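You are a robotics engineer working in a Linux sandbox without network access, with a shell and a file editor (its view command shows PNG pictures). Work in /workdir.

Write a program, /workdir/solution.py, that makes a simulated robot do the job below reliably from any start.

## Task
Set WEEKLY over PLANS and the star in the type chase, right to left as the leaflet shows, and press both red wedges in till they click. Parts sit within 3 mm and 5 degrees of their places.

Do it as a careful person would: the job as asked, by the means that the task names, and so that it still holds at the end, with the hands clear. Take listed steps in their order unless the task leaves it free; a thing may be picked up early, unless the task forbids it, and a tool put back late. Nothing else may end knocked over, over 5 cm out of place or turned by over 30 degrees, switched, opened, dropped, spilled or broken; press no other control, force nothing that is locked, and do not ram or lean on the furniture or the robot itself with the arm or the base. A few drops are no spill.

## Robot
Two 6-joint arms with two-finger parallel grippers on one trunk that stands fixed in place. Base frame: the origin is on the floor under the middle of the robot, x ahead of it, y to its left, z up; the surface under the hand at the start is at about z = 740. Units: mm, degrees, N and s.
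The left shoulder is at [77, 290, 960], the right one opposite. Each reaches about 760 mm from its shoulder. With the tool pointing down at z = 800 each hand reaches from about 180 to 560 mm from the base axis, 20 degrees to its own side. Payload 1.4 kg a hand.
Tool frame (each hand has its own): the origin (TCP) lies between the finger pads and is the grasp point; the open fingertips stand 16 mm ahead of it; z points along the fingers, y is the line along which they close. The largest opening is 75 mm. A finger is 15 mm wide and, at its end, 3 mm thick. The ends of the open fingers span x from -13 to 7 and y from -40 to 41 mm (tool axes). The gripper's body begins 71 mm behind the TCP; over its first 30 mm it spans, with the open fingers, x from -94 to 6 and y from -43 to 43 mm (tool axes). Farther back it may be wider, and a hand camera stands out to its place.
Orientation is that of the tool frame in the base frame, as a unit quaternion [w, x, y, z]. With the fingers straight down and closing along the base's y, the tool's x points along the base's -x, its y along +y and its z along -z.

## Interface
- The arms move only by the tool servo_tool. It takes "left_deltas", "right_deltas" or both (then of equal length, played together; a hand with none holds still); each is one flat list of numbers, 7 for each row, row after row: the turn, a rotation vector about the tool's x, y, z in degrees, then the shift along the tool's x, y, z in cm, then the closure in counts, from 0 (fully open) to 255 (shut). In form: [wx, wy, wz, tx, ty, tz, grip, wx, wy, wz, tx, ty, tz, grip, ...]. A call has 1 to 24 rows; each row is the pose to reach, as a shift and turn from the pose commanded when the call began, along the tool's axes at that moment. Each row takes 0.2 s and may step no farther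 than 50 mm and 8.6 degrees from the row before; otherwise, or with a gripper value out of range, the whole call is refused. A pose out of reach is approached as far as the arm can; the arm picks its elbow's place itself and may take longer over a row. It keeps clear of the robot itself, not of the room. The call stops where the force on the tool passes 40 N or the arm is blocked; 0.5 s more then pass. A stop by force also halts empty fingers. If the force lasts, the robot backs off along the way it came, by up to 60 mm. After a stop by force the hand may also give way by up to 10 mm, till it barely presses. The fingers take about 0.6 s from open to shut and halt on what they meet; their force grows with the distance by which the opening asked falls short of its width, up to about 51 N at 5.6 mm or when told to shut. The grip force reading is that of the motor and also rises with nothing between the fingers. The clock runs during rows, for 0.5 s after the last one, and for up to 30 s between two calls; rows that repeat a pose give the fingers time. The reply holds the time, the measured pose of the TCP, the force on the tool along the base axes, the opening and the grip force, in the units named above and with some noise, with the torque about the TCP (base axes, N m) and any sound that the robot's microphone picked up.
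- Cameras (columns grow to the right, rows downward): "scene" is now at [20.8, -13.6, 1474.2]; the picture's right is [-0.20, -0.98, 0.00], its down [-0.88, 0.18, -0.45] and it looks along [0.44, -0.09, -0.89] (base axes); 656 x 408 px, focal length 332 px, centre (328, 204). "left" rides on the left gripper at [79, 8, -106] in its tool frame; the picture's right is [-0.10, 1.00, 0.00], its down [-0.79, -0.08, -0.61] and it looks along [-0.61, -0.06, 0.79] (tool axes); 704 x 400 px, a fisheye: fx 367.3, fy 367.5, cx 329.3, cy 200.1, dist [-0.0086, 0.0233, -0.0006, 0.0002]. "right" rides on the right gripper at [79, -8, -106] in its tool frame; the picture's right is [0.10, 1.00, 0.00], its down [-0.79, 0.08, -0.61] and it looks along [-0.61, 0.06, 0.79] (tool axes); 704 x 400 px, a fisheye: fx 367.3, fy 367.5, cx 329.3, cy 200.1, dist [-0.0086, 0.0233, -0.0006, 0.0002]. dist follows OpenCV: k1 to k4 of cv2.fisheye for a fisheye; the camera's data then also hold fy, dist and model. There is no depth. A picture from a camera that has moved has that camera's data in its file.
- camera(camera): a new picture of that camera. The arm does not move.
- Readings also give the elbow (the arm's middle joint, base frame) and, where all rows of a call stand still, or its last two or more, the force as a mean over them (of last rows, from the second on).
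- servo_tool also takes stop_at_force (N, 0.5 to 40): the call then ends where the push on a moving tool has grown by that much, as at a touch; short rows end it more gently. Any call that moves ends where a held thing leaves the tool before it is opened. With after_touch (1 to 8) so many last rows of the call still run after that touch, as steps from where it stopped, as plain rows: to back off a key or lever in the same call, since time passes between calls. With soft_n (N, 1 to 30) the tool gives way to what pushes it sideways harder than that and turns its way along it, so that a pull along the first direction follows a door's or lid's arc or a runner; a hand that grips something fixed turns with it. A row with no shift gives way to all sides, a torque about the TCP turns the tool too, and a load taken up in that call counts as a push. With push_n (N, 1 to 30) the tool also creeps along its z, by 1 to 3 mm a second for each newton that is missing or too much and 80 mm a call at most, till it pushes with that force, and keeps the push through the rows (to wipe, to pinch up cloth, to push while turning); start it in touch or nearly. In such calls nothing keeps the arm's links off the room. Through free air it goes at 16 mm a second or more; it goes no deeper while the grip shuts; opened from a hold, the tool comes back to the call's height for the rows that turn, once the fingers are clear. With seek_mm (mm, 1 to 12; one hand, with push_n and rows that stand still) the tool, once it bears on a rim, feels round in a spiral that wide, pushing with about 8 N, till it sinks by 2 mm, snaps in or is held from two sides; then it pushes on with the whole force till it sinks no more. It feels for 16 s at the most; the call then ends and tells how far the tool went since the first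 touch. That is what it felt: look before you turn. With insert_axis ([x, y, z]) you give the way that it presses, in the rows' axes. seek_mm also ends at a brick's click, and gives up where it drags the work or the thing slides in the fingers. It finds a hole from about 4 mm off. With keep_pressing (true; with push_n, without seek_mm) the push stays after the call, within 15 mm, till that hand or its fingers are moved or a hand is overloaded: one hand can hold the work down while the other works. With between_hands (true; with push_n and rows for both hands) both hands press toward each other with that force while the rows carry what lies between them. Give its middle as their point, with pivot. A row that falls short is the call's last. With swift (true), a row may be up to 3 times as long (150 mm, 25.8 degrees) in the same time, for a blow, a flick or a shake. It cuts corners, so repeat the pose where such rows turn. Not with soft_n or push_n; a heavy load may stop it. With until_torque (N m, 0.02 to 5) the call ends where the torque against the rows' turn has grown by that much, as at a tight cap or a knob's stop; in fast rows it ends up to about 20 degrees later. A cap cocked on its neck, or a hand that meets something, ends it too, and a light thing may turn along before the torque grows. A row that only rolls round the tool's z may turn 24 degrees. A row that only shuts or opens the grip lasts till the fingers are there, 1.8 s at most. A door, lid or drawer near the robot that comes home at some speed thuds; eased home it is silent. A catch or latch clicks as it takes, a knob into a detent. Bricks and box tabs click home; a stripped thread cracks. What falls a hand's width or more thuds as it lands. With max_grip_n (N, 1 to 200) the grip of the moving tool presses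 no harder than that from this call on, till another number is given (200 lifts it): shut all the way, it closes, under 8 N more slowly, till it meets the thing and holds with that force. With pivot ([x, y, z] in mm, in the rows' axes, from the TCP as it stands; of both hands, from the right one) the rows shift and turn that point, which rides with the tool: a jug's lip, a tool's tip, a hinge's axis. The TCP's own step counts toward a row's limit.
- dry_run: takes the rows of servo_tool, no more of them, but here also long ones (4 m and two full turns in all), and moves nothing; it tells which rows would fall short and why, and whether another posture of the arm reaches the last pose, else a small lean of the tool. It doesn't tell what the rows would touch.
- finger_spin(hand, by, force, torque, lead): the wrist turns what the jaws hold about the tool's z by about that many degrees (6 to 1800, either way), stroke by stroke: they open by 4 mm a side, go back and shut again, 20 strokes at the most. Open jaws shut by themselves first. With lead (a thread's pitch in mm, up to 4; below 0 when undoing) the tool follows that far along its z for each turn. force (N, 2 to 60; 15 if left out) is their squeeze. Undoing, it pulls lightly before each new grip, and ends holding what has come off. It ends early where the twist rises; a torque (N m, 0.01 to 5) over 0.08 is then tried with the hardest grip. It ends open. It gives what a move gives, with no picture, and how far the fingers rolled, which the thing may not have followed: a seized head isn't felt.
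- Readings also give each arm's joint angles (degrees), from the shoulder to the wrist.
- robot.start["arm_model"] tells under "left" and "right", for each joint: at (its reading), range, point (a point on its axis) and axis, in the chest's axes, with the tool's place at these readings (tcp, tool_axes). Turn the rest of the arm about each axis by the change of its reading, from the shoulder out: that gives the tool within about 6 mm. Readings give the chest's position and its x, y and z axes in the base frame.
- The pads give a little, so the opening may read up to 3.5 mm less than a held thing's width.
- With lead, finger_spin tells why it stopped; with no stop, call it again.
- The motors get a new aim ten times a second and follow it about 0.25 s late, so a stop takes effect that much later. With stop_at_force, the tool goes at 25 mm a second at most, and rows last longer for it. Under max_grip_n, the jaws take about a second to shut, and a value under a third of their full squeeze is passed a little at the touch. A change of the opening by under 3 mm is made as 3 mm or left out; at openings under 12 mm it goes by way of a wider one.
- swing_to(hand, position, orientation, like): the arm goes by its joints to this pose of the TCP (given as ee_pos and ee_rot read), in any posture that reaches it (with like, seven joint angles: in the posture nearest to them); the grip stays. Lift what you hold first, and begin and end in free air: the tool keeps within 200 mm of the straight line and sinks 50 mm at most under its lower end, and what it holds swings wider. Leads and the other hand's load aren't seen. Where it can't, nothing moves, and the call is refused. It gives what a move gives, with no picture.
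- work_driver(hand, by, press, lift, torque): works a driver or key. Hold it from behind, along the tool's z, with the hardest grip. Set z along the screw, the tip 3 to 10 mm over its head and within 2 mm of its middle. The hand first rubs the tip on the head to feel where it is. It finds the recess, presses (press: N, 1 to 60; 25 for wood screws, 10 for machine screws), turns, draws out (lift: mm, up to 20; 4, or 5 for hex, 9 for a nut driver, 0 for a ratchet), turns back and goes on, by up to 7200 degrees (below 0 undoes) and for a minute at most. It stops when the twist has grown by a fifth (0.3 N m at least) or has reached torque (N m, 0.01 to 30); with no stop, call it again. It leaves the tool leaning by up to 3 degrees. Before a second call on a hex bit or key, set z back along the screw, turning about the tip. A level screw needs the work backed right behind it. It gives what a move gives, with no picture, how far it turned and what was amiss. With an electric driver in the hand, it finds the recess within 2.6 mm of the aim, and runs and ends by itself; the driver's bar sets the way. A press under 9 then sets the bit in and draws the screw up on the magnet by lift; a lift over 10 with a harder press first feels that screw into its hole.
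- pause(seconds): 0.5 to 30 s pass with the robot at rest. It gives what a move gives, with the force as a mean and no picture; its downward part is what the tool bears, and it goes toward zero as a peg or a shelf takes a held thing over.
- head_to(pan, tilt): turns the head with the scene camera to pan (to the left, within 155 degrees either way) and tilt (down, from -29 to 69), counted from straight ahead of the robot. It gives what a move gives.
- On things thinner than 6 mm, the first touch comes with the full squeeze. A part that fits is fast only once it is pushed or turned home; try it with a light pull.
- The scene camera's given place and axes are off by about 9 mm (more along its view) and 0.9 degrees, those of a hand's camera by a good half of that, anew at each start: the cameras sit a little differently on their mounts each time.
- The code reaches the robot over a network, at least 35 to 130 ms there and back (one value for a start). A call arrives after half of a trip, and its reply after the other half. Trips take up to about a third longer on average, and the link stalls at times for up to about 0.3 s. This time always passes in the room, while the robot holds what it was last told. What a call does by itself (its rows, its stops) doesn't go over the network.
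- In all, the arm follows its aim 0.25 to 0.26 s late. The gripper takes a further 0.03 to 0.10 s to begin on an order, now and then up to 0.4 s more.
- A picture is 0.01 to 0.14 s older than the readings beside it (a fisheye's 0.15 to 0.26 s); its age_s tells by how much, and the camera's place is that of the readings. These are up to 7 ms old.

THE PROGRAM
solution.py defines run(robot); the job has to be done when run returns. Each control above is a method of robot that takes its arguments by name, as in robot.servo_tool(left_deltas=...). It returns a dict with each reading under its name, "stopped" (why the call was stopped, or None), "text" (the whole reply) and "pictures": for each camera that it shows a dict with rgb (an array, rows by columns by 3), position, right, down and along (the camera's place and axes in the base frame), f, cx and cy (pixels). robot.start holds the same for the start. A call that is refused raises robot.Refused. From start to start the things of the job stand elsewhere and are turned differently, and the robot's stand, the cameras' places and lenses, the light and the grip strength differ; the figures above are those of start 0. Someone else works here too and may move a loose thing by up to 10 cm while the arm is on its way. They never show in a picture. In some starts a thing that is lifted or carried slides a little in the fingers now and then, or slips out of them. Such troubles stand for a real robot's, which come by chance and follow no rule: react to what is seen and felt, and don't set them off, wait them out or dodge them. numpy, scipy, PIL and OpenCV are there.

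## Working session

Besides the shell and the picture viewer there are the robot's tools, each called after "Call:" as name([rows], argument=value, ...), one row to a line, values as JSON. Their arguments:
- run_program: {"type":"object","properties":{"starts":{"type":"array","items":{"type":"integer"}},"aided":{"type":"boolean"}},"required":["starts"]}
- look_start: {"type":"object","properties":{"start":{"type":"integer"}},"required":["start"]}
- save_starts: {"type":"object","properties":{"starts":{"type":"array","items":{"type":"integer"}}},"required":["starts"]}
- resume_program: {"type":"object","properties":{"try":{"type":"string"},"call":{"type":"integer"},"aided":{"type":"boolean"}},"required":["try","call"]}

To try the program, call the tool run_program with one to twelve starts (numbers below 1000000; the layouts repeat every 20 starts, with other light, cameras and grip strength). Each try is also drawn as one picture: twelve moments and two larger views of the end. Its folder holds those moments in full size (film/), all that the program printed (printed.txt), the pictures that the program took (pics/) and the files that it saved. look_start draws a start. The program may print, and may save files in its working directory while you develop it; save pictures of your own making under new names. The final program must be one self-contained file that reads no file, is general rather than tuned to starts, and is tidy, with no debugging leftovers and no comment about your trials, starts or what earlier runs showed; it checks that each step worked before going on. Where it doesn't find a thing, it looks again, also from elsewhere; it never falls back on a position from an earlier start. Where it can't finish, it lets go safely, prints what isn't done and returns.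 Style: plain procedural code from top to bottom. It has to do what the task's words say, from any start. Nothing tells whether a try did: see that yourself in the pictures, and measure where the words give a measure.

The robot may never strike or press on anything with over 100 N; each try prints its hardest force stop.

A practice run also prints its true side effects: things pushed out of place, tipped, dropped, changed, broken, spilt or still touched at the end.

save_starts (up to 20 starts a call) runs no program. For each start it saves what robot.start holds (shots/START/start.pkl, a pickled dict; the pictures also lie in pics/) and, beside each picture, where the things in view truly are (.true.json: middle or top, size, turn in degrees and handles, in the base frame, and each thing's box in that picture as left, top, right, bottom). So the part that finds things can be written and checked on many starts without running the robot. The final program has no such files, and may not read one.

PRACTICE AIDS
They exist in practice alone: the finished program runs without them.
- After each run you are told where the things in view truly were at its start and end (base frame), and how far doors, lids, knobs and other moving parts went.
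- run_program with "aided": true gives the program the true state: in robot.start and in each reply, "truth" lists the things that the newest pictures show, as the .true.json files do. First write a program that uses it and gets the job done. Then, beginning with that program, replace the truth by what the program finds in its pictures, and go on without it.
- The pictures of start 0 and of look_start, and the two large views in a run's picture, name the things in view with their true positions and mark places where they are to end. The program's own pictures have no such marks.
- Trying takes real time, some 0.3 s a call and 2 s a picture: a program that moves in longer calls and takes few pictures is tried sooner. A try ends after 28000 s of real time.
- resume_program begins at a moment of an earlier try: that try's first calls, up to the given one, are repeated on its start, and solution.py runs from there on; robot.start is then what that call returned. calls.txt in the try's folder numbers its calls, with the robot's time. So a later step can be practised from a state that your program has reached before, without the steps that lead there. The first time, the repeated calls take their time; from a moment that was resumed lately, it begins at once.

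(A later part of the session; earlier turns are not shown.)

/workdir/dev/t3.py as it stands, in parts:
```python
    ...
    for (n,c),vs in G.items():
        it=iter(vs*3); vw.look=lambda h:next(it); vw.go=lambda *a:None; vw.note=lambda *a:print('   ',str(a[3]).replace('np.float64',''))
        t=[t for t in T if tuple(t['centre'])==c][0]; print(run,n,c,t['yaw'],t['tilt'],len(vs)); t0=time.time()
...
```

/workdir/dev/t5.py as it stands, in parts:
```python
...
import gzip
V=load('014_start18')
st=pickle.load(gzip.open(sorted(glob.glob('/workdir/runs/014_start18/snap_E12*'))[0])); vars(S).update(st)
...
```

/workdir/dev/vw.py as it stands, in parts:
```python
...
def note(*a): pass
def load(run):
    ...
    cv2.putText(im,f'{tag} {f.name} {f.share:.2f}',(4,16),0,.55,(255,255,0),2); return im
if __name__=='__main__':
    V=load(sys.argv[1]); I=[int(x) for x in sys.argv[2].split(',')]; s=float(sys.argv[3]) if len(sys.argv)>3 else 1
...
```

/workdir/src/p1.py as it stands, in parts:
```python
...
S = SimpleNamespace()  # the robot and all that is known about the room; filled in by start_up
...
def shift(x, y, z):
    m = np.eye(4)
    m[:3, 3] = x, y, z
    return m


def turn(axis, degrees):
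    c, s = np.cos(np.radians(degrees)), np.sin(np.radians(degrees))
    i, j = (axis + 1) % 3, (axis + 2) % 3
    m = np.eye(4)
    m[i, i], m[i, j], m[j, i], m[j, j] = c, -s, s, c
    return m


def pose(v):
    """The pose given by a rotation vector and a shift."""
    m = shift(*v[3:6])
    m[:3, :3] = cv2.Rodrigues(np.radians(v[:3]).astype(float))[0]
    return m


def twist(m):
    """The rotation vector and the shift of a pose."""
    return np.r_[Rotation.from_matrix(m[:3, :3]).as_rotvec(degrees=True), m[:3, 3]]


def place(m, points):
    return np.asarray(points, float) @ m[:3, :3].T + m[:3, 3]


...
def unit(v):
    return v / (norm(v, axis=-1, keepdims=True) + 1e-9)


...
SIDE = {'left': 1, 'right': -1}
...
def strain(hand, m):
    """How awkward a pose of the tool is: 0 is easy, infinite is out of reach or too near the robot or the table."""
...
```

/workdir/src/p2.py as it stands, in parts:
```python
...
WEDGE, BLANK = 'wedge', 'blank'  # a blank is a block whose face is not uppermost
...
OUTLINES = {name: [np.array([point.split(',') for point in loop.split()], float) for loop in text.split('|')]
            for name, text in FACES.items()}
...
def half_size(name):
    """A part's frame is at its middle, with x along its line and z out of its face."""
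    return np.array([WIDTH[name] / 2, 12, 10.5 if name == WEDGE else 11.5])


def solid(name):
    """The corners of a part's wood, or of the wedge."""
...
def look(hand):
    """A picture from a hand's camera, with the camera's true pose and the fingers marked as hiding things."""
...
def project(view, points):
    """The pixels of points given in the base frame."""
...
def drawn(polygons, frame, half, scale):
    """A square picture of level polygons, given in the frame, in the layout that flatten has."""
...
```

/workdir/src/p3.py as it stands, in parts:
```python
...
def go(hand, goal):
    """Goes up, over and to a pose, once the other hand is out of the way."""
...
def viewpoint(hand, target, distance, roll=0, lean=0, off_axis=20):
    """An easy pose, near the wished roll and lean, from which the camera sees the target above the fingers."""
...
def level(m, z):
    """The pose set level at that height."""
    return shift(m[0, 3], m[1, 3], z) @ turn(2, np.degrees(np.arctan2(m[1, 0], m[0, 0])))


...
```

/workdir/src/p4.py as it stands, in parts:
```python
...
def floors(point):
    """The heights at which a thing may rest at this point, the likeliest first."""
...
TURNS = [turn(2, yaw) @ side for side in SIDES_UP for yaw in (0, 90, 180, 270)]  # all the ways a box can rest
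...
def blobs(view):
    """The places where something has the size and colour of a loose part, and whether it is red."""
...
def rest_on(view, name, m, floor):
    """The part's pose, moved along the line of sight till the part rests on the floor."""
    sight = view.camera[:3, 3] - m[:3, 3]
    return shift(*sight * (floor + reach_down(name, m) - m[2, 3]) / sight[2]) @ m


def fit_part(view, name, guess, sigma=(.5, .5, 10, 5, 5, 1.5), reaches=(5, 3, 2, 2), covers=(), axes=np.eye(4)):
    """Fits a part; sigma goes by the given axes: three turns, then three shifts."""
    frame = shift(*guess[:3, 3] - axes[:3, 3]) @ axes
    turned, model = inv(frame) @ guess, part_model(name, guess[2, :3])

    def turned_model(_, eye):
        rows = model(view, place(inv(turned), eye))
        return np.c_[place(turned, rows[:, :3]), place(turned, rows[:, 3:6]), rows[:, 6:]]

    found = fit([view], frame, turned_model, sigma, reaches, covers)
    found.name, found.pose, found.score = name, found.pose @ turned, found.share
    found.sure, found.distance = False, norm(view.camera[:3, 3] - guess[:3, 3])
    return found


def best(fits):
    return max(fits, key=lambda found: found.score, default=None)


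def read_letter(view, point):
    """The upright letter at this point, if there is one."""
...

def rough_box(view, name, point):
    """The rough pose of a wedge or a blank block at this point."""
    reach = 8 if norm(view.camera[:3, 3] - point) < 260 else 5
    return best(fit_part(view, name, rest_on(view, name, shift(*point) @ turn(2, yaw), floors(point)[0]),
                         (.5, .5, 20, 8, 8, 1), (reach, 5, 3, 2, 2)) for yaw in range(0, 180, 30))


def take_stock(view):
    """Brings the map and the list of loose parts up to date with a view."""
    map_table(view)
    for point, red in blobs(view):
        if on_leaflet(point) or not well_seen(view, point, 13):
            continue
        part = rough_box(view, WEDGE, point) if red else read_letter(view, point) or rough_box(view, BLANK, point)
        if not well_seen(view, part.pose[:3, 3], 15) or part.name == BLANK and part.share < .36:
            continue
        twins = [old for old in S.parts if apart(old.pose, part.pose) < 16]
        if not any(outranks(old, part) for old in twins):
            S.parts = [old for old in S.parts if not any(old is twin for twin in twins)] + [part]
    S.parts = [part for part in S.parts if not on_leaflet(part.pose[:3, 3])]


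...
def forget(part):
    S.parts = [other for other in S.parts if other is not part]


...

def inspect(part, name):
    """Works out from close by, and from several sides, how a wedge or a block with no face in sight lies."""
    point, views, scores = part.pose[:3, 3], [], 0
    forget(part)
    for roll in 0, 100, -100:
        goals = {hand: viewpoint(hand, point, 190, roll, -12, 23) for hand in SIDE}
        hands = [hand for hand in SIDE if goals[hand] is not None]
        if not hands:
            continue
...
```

```bash
cd /workdir/src; export OMP_NUM_THREADS=1; python3 - <<'E'
s=open('p4.py').read()
old=s[s.index('def rough_box('):s.index('def take_stock(')]
new='''def rough_box(view, name, point, steps=(0,)):
    """The rough pose of a wedge or a blank block at this point, or so many mm beside it."""
    reach = 8 if norm(view.camera[:3, 3] - point) < 260 else 5
    guesses = [rest_on(view, name, shift(*point + [x, y, 0]) @ turn(2, yaw), floors(point)[0])
               for x in steps for y in steps for yaw in range(0, 180 if name == WEDGE else 90, 30)]
    return best(fit_part(view, name, guess, (.5, .5, 20, 8, 8, 1), (reach, 5, 3, 2, 2)) for guess in guesses)


'''
s=s.replace(old,new)
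old=s[s.index('def inspect('):]
new='''def ink_match(view, name, m):
    """How well the dark places on a lying block agree with where its letter would be in this pose."""
    half, eye = half_size(name), place(inv(m), view.camera[:3, 3])
    grid = np.array(list(itertools.product(np.linspace(-.7, .7, 7), repeat=2)))

    def red(points):
        return cv2.remap(view.rgb, project(view, place(m, points))[None].astype(np.float32), None, 1)[0, :, 0]

    def side(normal):
        return (normal * .85 + grid @ np.eye(3)[normal == 0]) * half

    sides = [normal for normal in np.vstack([np.eye(3), -np.eye(3)]) if normal[2] < 1 and normal @ unit(eye) > .3]
    bright = np.median(red(side(m[2, :3].round())))
    match = -sum(np.clip(2.5 - 10 * red(side(normal)) / bright, 0, 1).mean() for normal in sides)
    ink = np.c_[np.argwhere(drawn(OUTLINES[name], np.eye(4), 15, 1) > .95)[:, ::-1] - 15, np.zeros(0)[None].T[:0].sum() * 0 + np.zeros((drawn(OUTLINES[name], np.eye(4), 15, 1) > .95).sum())] + [0, 0, half[2] - .7]
    if unit(eye)[2] < .2:  # then only what stands out beyond the wood shows
        wood = cv2.convexHull(project(view, place(m, solid(name))).astype(np.float32))
        ink = ink[[cv2.pointPolygonTest(wood, pixel.tolist(), True) < -1 for pixel in project(view, place(m, ink))]]
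    if len(ink):
        match += (np.clip(2.6 - 7 * red(ink) / bright, 0, 1).mean() - .35) * min(1, len(ink) / 12)
    return match


def inspect(part, name):
    """Works out from close by, and from several sides, how a wedge or a block with no face in sight lies."""
    point, poses, scores, count = part.pose[:3, 3], [], 0, 0
    forget(part)
    for roll in 0, 100, -100:
        goals = {hand: viewpoint(hand, point, 190, roll, -12, 23) for hand in SIDE}
        hands = [hand for hand in SIDE if goals[hand] is not None]
        if not hands:
            continue
        hand = min(hands, key=lambda h: strain(h, goals[h]) + 2 * S.arms[h].parked - SIDE[h] * point[1] / 100)
        S.arms[hand].grip = 0
        go(hand, goals[hand])
        view = look(hand)
        if not poses:
            near = [p for p, red in blobs(view) if red == (name == WEDGE) and norm((p - point)[:2]) < 22]
            if not near or name != WEDGE and read_letter(view, near[0]):
                take_stock(view)
                return
            box = rough_box(view, WEDGE if name == WEDGE else BLANK, near[0], (-7, 0, 7))
            point, tops = box.pose[:3, 3], TURNS[4 * (name != WEDGE):]
            poses = [rest_on(view, name, level(box.pose, point[2]) @ m, floor) for floor in floors(point) for m in tops]
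            scores = np.array([-.04 * (i >= len(tops)) - .03 * (m[2, 2] < -.5) for i, m in enumerate(poses)])
            fits = first = [fit_part(view, name, m, (.5, .5, 8, 3, 3, 1.5)) for m in poses]
            poses = [found.pose for found in first]
        else:
            likeliest = poses[scores.argmax()]
            moved = best(fit_part(view, name, shift(x, y, 0) @ likeliest, (.5, .5, 3, 3, 3, 2))
                         for x, y in itertools.product((-4, 0, 4), repeat=2)).pose[:3, 3] - likeliest[:3, 3]
            fits = [fit_part(view, name, shift(*moved) @ m, (.5, .5, 3, 2, 2, 1.5), (4, 3, 2, 2)) for m in poses]
        inks = [0 if name == WEDGE else .6 * ink_match(view, name, found.pose) for found in fits]
        scores, count = scores + [found.share for found in fits] + inks, count + 1
        upright = np.array([m[2, 2] > .5 for m in poses])
        note('inspect', name, hand, [(float(round(scores[i], 2)), poses[i][2, :3].round().astype(int).tolist(), int(np.degrees(np.arctan2(*poses[i][1::-1, 2]))), float(round(inks[i], 2))) for i in np.argsort(-scores)[:8]])
        if name == WEDGE and scores[upright].max() > max(.6, scores[~upright].max() + .12):
            break
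    if count:
        found = first[scores.argmax()]
        found.sure, found.askew = True, scores.max() < .35 * count
        S.parts.append(found)


'''
new=new.replace('''    ink = np.c_[np.argwhere(drawn(OUTLINES[name], np.eye(4), 15, 1) > .95)[:, ::-1] - 15, np.zeros(0)[None].T[:0].sum() * 0 + np.zeros((drawn(OUTLINES[name], np.eye(4), 15, 1) > .95).sum())] + [0, 0, half[2] - .7]
''','''    ink = np.argwhere(drawn(OUTLINES[name], np.eye(4), 15, 1) > .95) - 15
    ink = np.c_[ink[:, ::-1], np.full(len(ink), half[2] - .5)]
''')
s=s.replace(old,new)
s=s.replace("found.sure, found.distance = False, norm(view.camera[:3, 3] - guess[:3, 3])","found.sure, found.askew, found.distance = False, False, norm(view.camera[:3, 3] - guess[:3, 3])")
open('p4.py','w').write(s)
E
cat > ../dev/t7.py <<'E'
from vw import *
import vw,gzip,re
def test(run,snapname,groups):
    V=load(run); arms=S.arms; st=pickle.load(gzip.open(sorted(glob.glob(f'/workdir/runs/{run}/snap_{snapname}*'))[0])); vars(S).update(st); S.arms=arms
    for n,c,ids in groups:
        it=iter([V[i] for i in ids]*3); vw.look=lambda h:next(it); vw.go=lambda *a:None; vw.note=lambda *a:print('   ',str(a[3][:6]).replace(', ',','))
        print(run,n,c); t0=time.time(); S.parts=[]
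        inspect(SimpleNamespace(pose=shift(*c),name=n if n==WEDGE else BLANK),n)
        if S.parts: print('  ->',twist(S.parts[-1].pose),round(time.time()-t0,1))
if __name__=='__main__':
    test('014_start18','E12',[('E',(590,54,750),(46,47,48)),('E',(524,246,756),(52,53,54)),('E',(524,246,756),(60,61,62))])
    L=[l for l in open('/workdir/runs/014_start7/notes.txt') if ' inspect S' in l or 'S right' in l and '=====' in l]; print(''.join(l[:150].rstrip()+'\n' for l in L).replace('np.float64',''))
E
cd ../dev; python3 t7.py
```

```text
014_start18 E (590, 54, 750)
    [(0.6,[1,0,0],-32,-0.0),(0.6,[-1,0,0],-32,-0.0),(0.48,[1,0,0],-32,-0.0),(0.48,[-1,0,0],-32,-0.0),(0.44,[0,1,0],57,-0.0),(0.44,[0,-1,0],57,-0.0)]
    [(1.69,[1,0,0],-32,0.38999998569488525),(1.69,[-1,0,0],-32,0.38999998569488525),(1.57,[-1,0,0],-32,0.38999998569488525),(1.57,[1,0,0],-32,0.38999998569488525),(1.05,[0,-1,0],-32,0.38999998569488525),(1.05,[0,1,0],-32,0.38999998569488525)]
    [(2.22,[1,0,0],-32,-0.0),(2.22,[-1,0,0],-32,-0.0),(2.09,[1,0,0],-32,-0.0),(2.09,[-1,0,0],-32,-0.0),(1.37,[0,-1,0],-32,-0.0),(1.37,[0,1,0],-32,-0.0)]
  -> [108.39 -31.4  109.64 590.12  53.35 751.03] 1.3
014_start18 E (524, 246, 756)
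    [(0.74,[-1,0,0],89,0.3199999928474426),(0.74,[1,0,0],89,0.3199999928474426),(0.66,[0,-1,0],89,0.3199999928474426),(0.66,[0,1,0],89,0.3199999928474426),(0.66,[0,-1,0],90,0.3199999928474426),(0.66,[0,1,0],90,0.3199999928474426)]
    [(1.25,[1,0,0],89,-0.0),(1.25,[-1,0,0],89,-0.0),(0.88,[0,-1,0],90,-0.0),(0.88,[0,1,0],90,-0.0),(0.86,[0,-1,0],89,-0.0),(0.86,[0,1,0],89,-0.0)]
    [(2.03,[-1,0,0],89,0.38999998569488525),(1.95,[1,0,0],89,0.3499999940395355),(1.41,[0,1,0],89,0.3499999940395355),(1.41,[0,1,0],90,0.36000001430511475),(1.4,[0,-1,0],90,0.3499999940395355),(1.34,[0,-1,0],89,0.28999999165534973)]
  -> [-69.32  69.42  69.15 531.58 247.08 755.55] 1.3
014_start18 E (524, 246, 756)
    [(1.24,[-1,0,0],89,0.38999998569488525),(1.24,[1,0,0],89,0.38999998569488525),(1.17,[1,0,0],90,0.38999998569488525),(1.17,[-1,0,0],90,0.38999998569488525),(1.01,[1,0,0],-90,0.1599999964237213),(0.97,[-1,0,0],-90,0.10999999940395355)]
    [(1.86,[-1,0,0],89,-0.0),(1.86,[1,0,0],89,-0.0),(1.82,[1,0,0],90,-0.0),(1.82,[-1,0,0],90,-0.0),(1.24,[-1,0,0],-90,-0.05999999865889549),(1.21,[0,1,0],89,-0.0)]
    [(2.74,[-1,0,0],89,0.38999998569488525),(2.7,[-1,0,0],90,0.38999998569488525),(2.65,[1,0,0],90,0.38999998569488525),(2.64,[1,0,0],89,0.38999998569488525),(1.76,[0,-1,0],89,0.38999998569488525),(1.71,[0,1,0],89,0.38999998569488525)]
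  -> [-69.19  69.18  69.05 525.3  247.23 754.6 ] 1.3
 870.6 #413 p85 inspect S right [((0.48), [0, 0, -1]), ((0.47), [-1, 0, 0]), ((0.46), [-1, 0, 0]), ((0.42), [-
 876.8 #416 p86 inspect S right [((0.84), [-1, 0, 0]), ((0.74), [1, 0, 0]), ((0.72), [1, 0, 0]), ((0.71), [0,
 886.3 #419 p87 inspect S right [((1.31), [1, 0, 0]), ((1.21), [1, 0, 0]), ((1.09), [0, 0, -1]), ((0.98), [1,
 886.3 #419 p87 ===== S right 30.33 [ -71.9  -67.7  -72.2  561.8 -193.2  749.7] lean 0.22 [  69.3  -69.3   69.3  508.  -176.   749. ]
 923.6 #438 p91 inspect S right [((0.47), [1, 0, 0]), ((0.47), [1, 0, 0]), ((0.45), [-1, 0, 0]), ((0.43), [0,
 930.5 #441 p92 inspect S right [((1.01), [1, 0, 0]), ((1.0), [-1, 0, 0]), ((0.83), [1, 0, 0]), ((0.77), [-1,
 942.8 #445 p93 inspect S right [((1.35), [1, 0, 0]), ((1.2), [1, 0, 0]), ((1.05), [0, 0, -1]), ((1.03), [-1,
 942.8 #445 p93 ===== S right 15.02 [  69.5  -69.1   69.9  510.9 -173.9  749.8] lean 39.93 [  -5.2   -9.1  -59.8  436.  -152.   752.9]
 984.0 #464 p96 ===== S right 2.62 [  -0.1    0.2  -61.8  437.7 -152.4  752.7] lean 0.23 None
```

```bash
cd /workdir; ls; ls src dev runs | head -100; wc -l src/*; cat src/mk.sh
```

```text
dev
pics
runs
shots
solution.py
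src
start0
v
dev:
a.txt
b.txt
blk.py
cal.pkl
cam.py
chasefits.pkl
e1.py
e2.py
e3.py
e4.py
fing.pkl
gly.pkl
gly0.py
kin.py
lay.py
m1.py
m10.py
m11.py
m12.py
m13.py
m14.py
m15.py
m16.py
m17.py
m18.py
m19.py
m2.py
m20.py
m21.py
m22.py
m23.py
m24.py
m3.py
m4.py
m5.py
m6.py
m7.py
m8.py
m9.py
obs.pkl
obs2.pkl
sm.py
t1.py
t2.py
t3.py
t4.py
t5.py
t6.py
t7.py
tops.pkl
trk.py
vw.py
xlib.py

runs:
002_start1
003_start1
004_start1
005_start1
006_start10
006_start14
006_start18
006_start3
006_start7
007_start2
008_start0
009_start10
009_start12
009_start18
009_start7
010_start1
010_start10
011_start10
012_start10
013_start10
014_start0
014_start10
014_start18
014_start7

src:
dbg.py
mk.sh
p1.py
p2.py
p3.py
p4.py
p5.py
p6.py
x1.py
x2.py
x3.py
x4.py
x5.py
   58 src/dbg.py
    1 src/mk.sh
  294 src/p1.py
  320 src/p2.py
  196 src/p3.py
  314 src/p4.py
  157 src/p5.py
  399 src/p6.py
   69 src/x1.py
   30 src/x2.py
   43 src/x3.py
   45 src/x4.py
   25 src/x5.py
 1951 total
cd /workdir/src; cat p[0-9].py dbg.py $1 > ../solution.py; python3 -m pyflakes ../solution.py 2>/dev/null | head; python3 -c "import ast;ast.parse(open('../solution.py').read())"
```

```bash
cd /workdir; cat src/p1.py
```

```text
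"""Sets WEEKLY over PLANS and the star in the type chase and locks both lines with the red wedges.

Lengths are in mm and angles in degrees; a pose is a 4 x 4 matrix. The arms' readings are some degrees off, so
each arm is first calibrated against the chase, and every grip and every setting is aimed from a fresh picture.
"""
import itertools
from types import SimpleNamespace

import cv2
import numpy as np
from numpy.linalg import inv, norm
from scipy.ndimage import median_filter, minimum_filter1d
from scipy.optimize import least_squares
from scipy.spatial.transform import Rotation

S = SimpleNamespace()  # the robot and all that is known about the room; filled in by start_up


# ---------------------------------------------------------------- poses

def shift(x, y, z):
    m = np.eye(4)
    m[:3, 3] = x, y, z
    return m


def turn(axis, degrees):
    c, s = np.cos(np.radians(degrees)), np.sin(np.radians(degrees))
    i, j = (axis + 1) % 3, (axis + 2) % 3
    m = np.eye(4)
    m[i, i], m[i, j], m[j, i], m[j, j] = c, -s, s, c
    return m


def pose(v):
    """The pose given by a rotation vector and a shift."""
    m = shift(*v[3:6])
    m[:3, :3] = cv2.Rodrigues(np.radians(v[:3]).astype(float))[0]
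    return m


def twist(m):
    """The rotation vector and the shift of a pose."""
    return np.r_[Rotation.from_matrix(m[:3, :3]).as_rotvec(degrees=True), m[:3, 3]]


def place(m, points):
    return np.asarray(points, float) @ m[:3, :3].T + m[:3, 3]


def raised(m, height):
    return shift(0, 0, height) @ m


def apart(a, b):
    """The level distance between two poses."""
    return norm(a[:2, 3] - b[:2, 3])


def unit(v):
    return v / (norm(v, axis=-1, keepdims=True) + 1e-9)


# ---------------------------------------------------------------- the arms' geometry

SIDE = {'left': 1, 'right': -1}
DOWN = np.diag([-1., 1, -1, 1])
JOINT_LOW = np.array([-100, -50, -62, -170, -60, -113])
JOINT_HIGH = np.array([100, 100, 78, -10, 60, 113])
PLAY = np.array([-.38, -.08, 0, -.1, -.15, -.1])  # a link trails its motor by this share of the motor's own lag
# Balls that cover the hand (tool x, y, z, radius) and the box that covers the robot's own front.
HAND_BALLS = np.array([[0, 0, 0, 44], [79, 0, -106, 5], [-60, 0, -85, 62], [-44, 0, -166, 87],
                       [0, 40, -70, 37], [0, -40, -70, 37]])
BODY_LOW, BODY_HIGH = np.array([-200, -429, 789]), np.array([142, 429, 934])
HAND_CORNERS = np.array([(0, 0, 16)] + [corner for y in (-1, 1) for corner in (
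    (-94, 43 * y, -71), (6, 50 * y, -65), (-94, 43 * y, -200), (104, 22 * y, -88))])


def shoulder(hand):
    return shift(60, 300 * SIDE[hand], 960)


def forward(hand, q):
    """The tool's pose as it is read at the joint angles q."""
    return (shoulder(hand) @ turn(2, q[0]) @ shift(20, 0, 0) @ turn(1, q[1]) @ shift(0, 0, 264) @ turn(1, q[2])
            @ shift(245, 0, 60) @ turn(1, q[3]) @ shift(0, 0, -74) @ turn(0, q[4]) @ turn(2, q[5])
            @ shift(-44, 0, -166.3) @ DOWN)


def inverse(hand, m):
    """The joint angles at which the tool is read at pose m; beyond reach the arm is stretched toward it."""
    wrist = inv(shoulder(hand)) @ m @ DOWN @ shift(44, 0, 166.3)
    swing = np.degrees(np.arctan2(wrist[1, 3], wrist[0, 3]))
    w = turn(2, -swing) @ wrist
    pitch = np.arctan2(w[0, 2], w[2, 2])
    out, up = w[0, 3] - 20 + 74 * np.sin(pitch), w[2, 3] + 74 * np.cos(pitch)
    forearm = np.hypot(245, 60)
    bend = np.arccos(np.clip((out ** 2 + up ** 2 - 264 ** 2 - forearm ** 2) / (2 * 264 * forearm), -1, 1))
    lift = np.arctan2(out, up) - np.arctan2(forearm * np.sin(bend), 264 + forearm * np.cos(bend))
    elbow = bend - np.arctan2(245, 60)
    return np.r_[swing, np.degrees([lift, elbow, pitch - lift - elbow, np.arcsin(np.clip(-w[1, 2], -1, 1)),
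                                    np.arctan2(w[1, 0], w[1, 1])])]


def base_error(hand, error):
    return shoulder(hand) @ pose(error[6:12]) @ inv(shoulder(hand))


def true_tool(hand, q, error):
    """Where the tool truly is, given the joints' offsets and the error of the arm's base."""
    return base_error(hand, error) @ forward(hand, q + error[:6])


def joints_for(hand, m):
    """The readings at which the tool is truly at pose m."""
    arm = S.arms[hand]
    return inverse(hand, arm.base_inverse @ m) - arm.error[:6]


def strain(hand, m):
    """How awkward a pose of the tool is: 0 is easy, infinite is out of reach or too near the robot or the table."""
    q = joints_for(hand, m)
    spare = np.minimum(q - JOINT_LOW, JOINT_HIGH - q)
    if spare.min() < 0:
        return np.inf
    corners = place(m, HAND_CORNERS)
    balls = place(forward(hand, q), HAND_BALLS[:, :3])
    room = (norm(balls - np.clip(balls, BODY_LOW, BODY_HIGH), axis=1) - HAND_BALLS[:, 3]).min()
    if room < 7 or corners[1:, 2].min() < TABLE + 16:
        return np.inf
    too_far = (corners[:, 0] - np.interp(corners[:, 1], MAP_Y, S.back) - LEAFLET_LEAN * (corners[:, 2] - TABLE)).max()
    return ((np.maximum(0, 1 - spare / [10, 10, 25, 8, 10, 8]) ** 2).sum() * 3 + max(0, 1 - room / 25) * 3
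            + max(0, TABLE + 45 - corners[1:, 2].min()) / 12 + max(0, too_far + 12) ** 2 / 50)


# ---------------------------------------------------------------- moving the arms

FRICTION = np.array([.34, 1.4, .8, .72, .72, .72])  # how far a joint trails its command
SAG = np.array([0, -.15, -.2, 0, 0, 0])
STIFFNESS = np.array([1400, 1400, 1400, 175, 175, 175])  # N mm for each degree that a joint is off its command


def read_pose(reply, hand):
    w, x, y, z = reply[hand + '_ee_rot']
    m = shift(*reply[hand + '_ee_pos'])
    m[:3, :3] = Rotation.from_quat([x, y, z, w]).as_matrix()
    return m


def take_readings(reply):
    for hand, arm in S.arms.items():
        arm.q = inverse(hand, read_pose(reply, hand))
        arm.width = reply[hand + '_width']
    S.reply = reply
    S.clicked = S.clicked or 'snap' in reply['text']


def link_angles(hand):
    arm = S.arms[hand]
    return arm.q + PLAY * np.clip(arm.aim - arm.q, -1, 1)


def tool(hand):
    return true_tool(hand, link_angles(hand), S.arms[hand].error)


def send(hand, aims, **options):
    """Commands the joint angles one after the other, in as many rows and calls as they need."""
    arm = S.arms[hand]
    steps = []
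    for a, b in zip([arm.aim] + aims, aims):
        step = twist(inv(forward(hand, a)) @ forward(hand, b))
        count = 1 + int(max(norm(step[:3]) / 8.2, norm(step[3:]) / 47))
        steps += [a + (b - a) * (i + 1) / count for i in range(count)]
    for first in range(0, len(steps), 20):
        origin, rows = inv(forward(hand, arm.aim)), []
        for aim in steps[first:first + 20]:
            v = twist(origin @ forward(hand, aim))
            rows += [*v[:3].tolist(), *(v[3:] / 10).tolist(), arm.grip]
        reply = S.robot.servo_tool(**{hand + '_deltas': rows}, **options)
        take_readings(reply)
        arm.aim, arm.still = aim, len(steps) > 2 and np.allclose(steps[-3], aim)
        if reply['stopped'] or any('out of reach' in key for key in reply):
            arm.aim, arm.lost, arm.stopped_at = arm.q, True, tool(hand)
            return False
    return True


def drive(hand, path, hold=2, start=None, leans=None):
    """Takes the joints along a path; each command leads its joint by what friction holds it back."""
    arm = S.arms[hand]
    last = link_angles(hand) if start is None else start
    lead, aims = np.clip(arm.aim - SAG - arm.q, -FRICTION, FRICTION) * .5, []
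    for q, lean in zip(path, leans or itertools.repeat(0)):
        moving = abs(q - last) > .04
        lead = np.where(moving, FRICTION * np.sign(q - last), lead)
        last = np.where(moving, q, last)
        aims.append(np.clip(q - PLAY * np.clip(lead + lean, -1, 1) + lead + lean + SAG, JOINT_LOW - 4, JOINT_HIGH + 4))
    return send(hand, aims + aims[-1:] * hold)


def glide(hand, goals, step=10., hold=2, start=None):
    """Moves the tool in straight lines through the goals, by about step mm a row."""
    last, path = tool(hand) if start is None else start, []
    for goal in goals:
        v = twist(inv(last) @ goal)
        count = 1 + int(max(norm(v[:3]) / 4, norm(v[3:]) / step))
        path += [joints_for(hand, last @ pose(v * (i + 1) / count)) for i in range(count)]
        last = goal
    return drive(hand, path, hold, None if start is None else joints_for(hand, start))


def bear(hand, stages, point, rows=3):
    """Takes the tool from the first stage (pose, force) through the others, pushing at a point (tool axes)."""
    error, path, leans = S.arms[hand].error, [], []
    for (a, first), (b, second) in zip(stages, stages[1:]):
        for t in np.arange(1, rows + 1) / rows:
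            q = joints_for(hand, a @ pose(twist(inv(a) @ b) * t))
            levers = np.array([place(true_tool(hand, q + e, error), point) for e in np.eye(6) * .1])
            levers = (levers - place(true_tool(hand, q, error), point)) / np.radians(.1)
            path.append(q)
            leans.append(levers @ (first + (second - first) * t) / STIFFNESS)
    return drive(hand, path, 2, joints_for(hand, stages[0][0]), leans)


def travel(hand, goal):
    """Takes the tool to a pose above the work by its joints, keeping it at its height and off the robot."""
    arm = S.arms[hand]
    here = tool(hand)
    a, b = link_angles(hand), joints_for(hand, goal)
    count = 3 + int(max(abs(b - a).max() / 6, norm(goal[:3, 3] - here[:3, 3]) / 35))
    path = []
    for t in (1 - np.cos(np.linspace(0, np.pi, count + 1)[1:])) / 2:
        m = true_tool(hand, a + (b - a) * t, arm.error)
        m[2, 3] = here[2, 3] + (goal[2, 3] - here[2, 3]) * t
        for dx, dz in sorted(itertools.product(range(0, 90, 10), range(0, 50, 10)), key=sum):
            if t > .999 or strain(hand, shift(dx, 0, dz) @ m) < np.inf:
                m = shift(dx, 0, dz) @ m
                break
        path.append(joints_for(hand, m))
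    drive(hand, path, hold=3)
    if arm.lost or abs(arm.aim - arm.q).max() > 3.2:
        find_command(hand)
        drive(hand, [link_angles(hand) + (b - link_angles(hand)) * t for t in (.3, .7, 1)], hold=3)


def find_command(hand):
    """After a stop the commanded pose is unknown; this sets it to where the tool is."""
    arm = S.arms[hand]
    here = read_pose(S.reply, hand)
    try:
        take_readings(S.robot.swing_to(hand=hand, position=S.reply[hand + '_ee_pos'],
                                       orientation=S.reply[hand + '_ee_rot'], like=S.reply[hand + '_joint angles']))
        arm.aim, arm.lost = inverse(hand, here), False
    except S.robot.Refused:
        pass


def settle(hand, goal, within, tries=5):
    """Corrects the tool's pose till it is within the given errors: turn, then x, y and z of the tool."""
    arm = S.arms[hand]
    within = np.r_[2., 2., within]
    for _ in range(tries):
        miss = twist(inv(tool(hand)) @ goal)
        if (abs(miss) < within).all():
            return True
        q = link_angles(hand)
        before = link_angles(hand)
        back = inv(tool(hand))
        rates = np.stack([twist(back @ true_tool(hand, q + .1 * e, arm.error)) / .1 for e in np.eye(6)], 1)
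        best = None
        for count in range(1, 7):
            for chosen in itertools.combinations(range(6), count):
                a = rates[:, chosen] / within[:, None]
                change = np.linalg.lstsq(a, miss / within, rcond=None)[0]
                cost = norm(a @ change - miss / within) ** 2 + .2 ** 2 * (a ** 2).sum()
                if best is None or cost < best[0]:
                    best = cost, chosen, change
        q[list(best[1])] += best[2]
        drive(hand, [q])
        note('settle', miss, q - before, link_angles(hand) - before, arm.aim - arm.q) if _ >= 2 else 0
    return (abs(twist(inv(tool(hand)) @ goal)) < within).all()


def grip_count(width):
    return int(round(255 * (1 - width / 75)))


def open_to(hand, width, rows=2):
    arm = S.arms[hand]
    arm.grip = grip_count(width)
    send(hand, [arm.aim] * rows)
```

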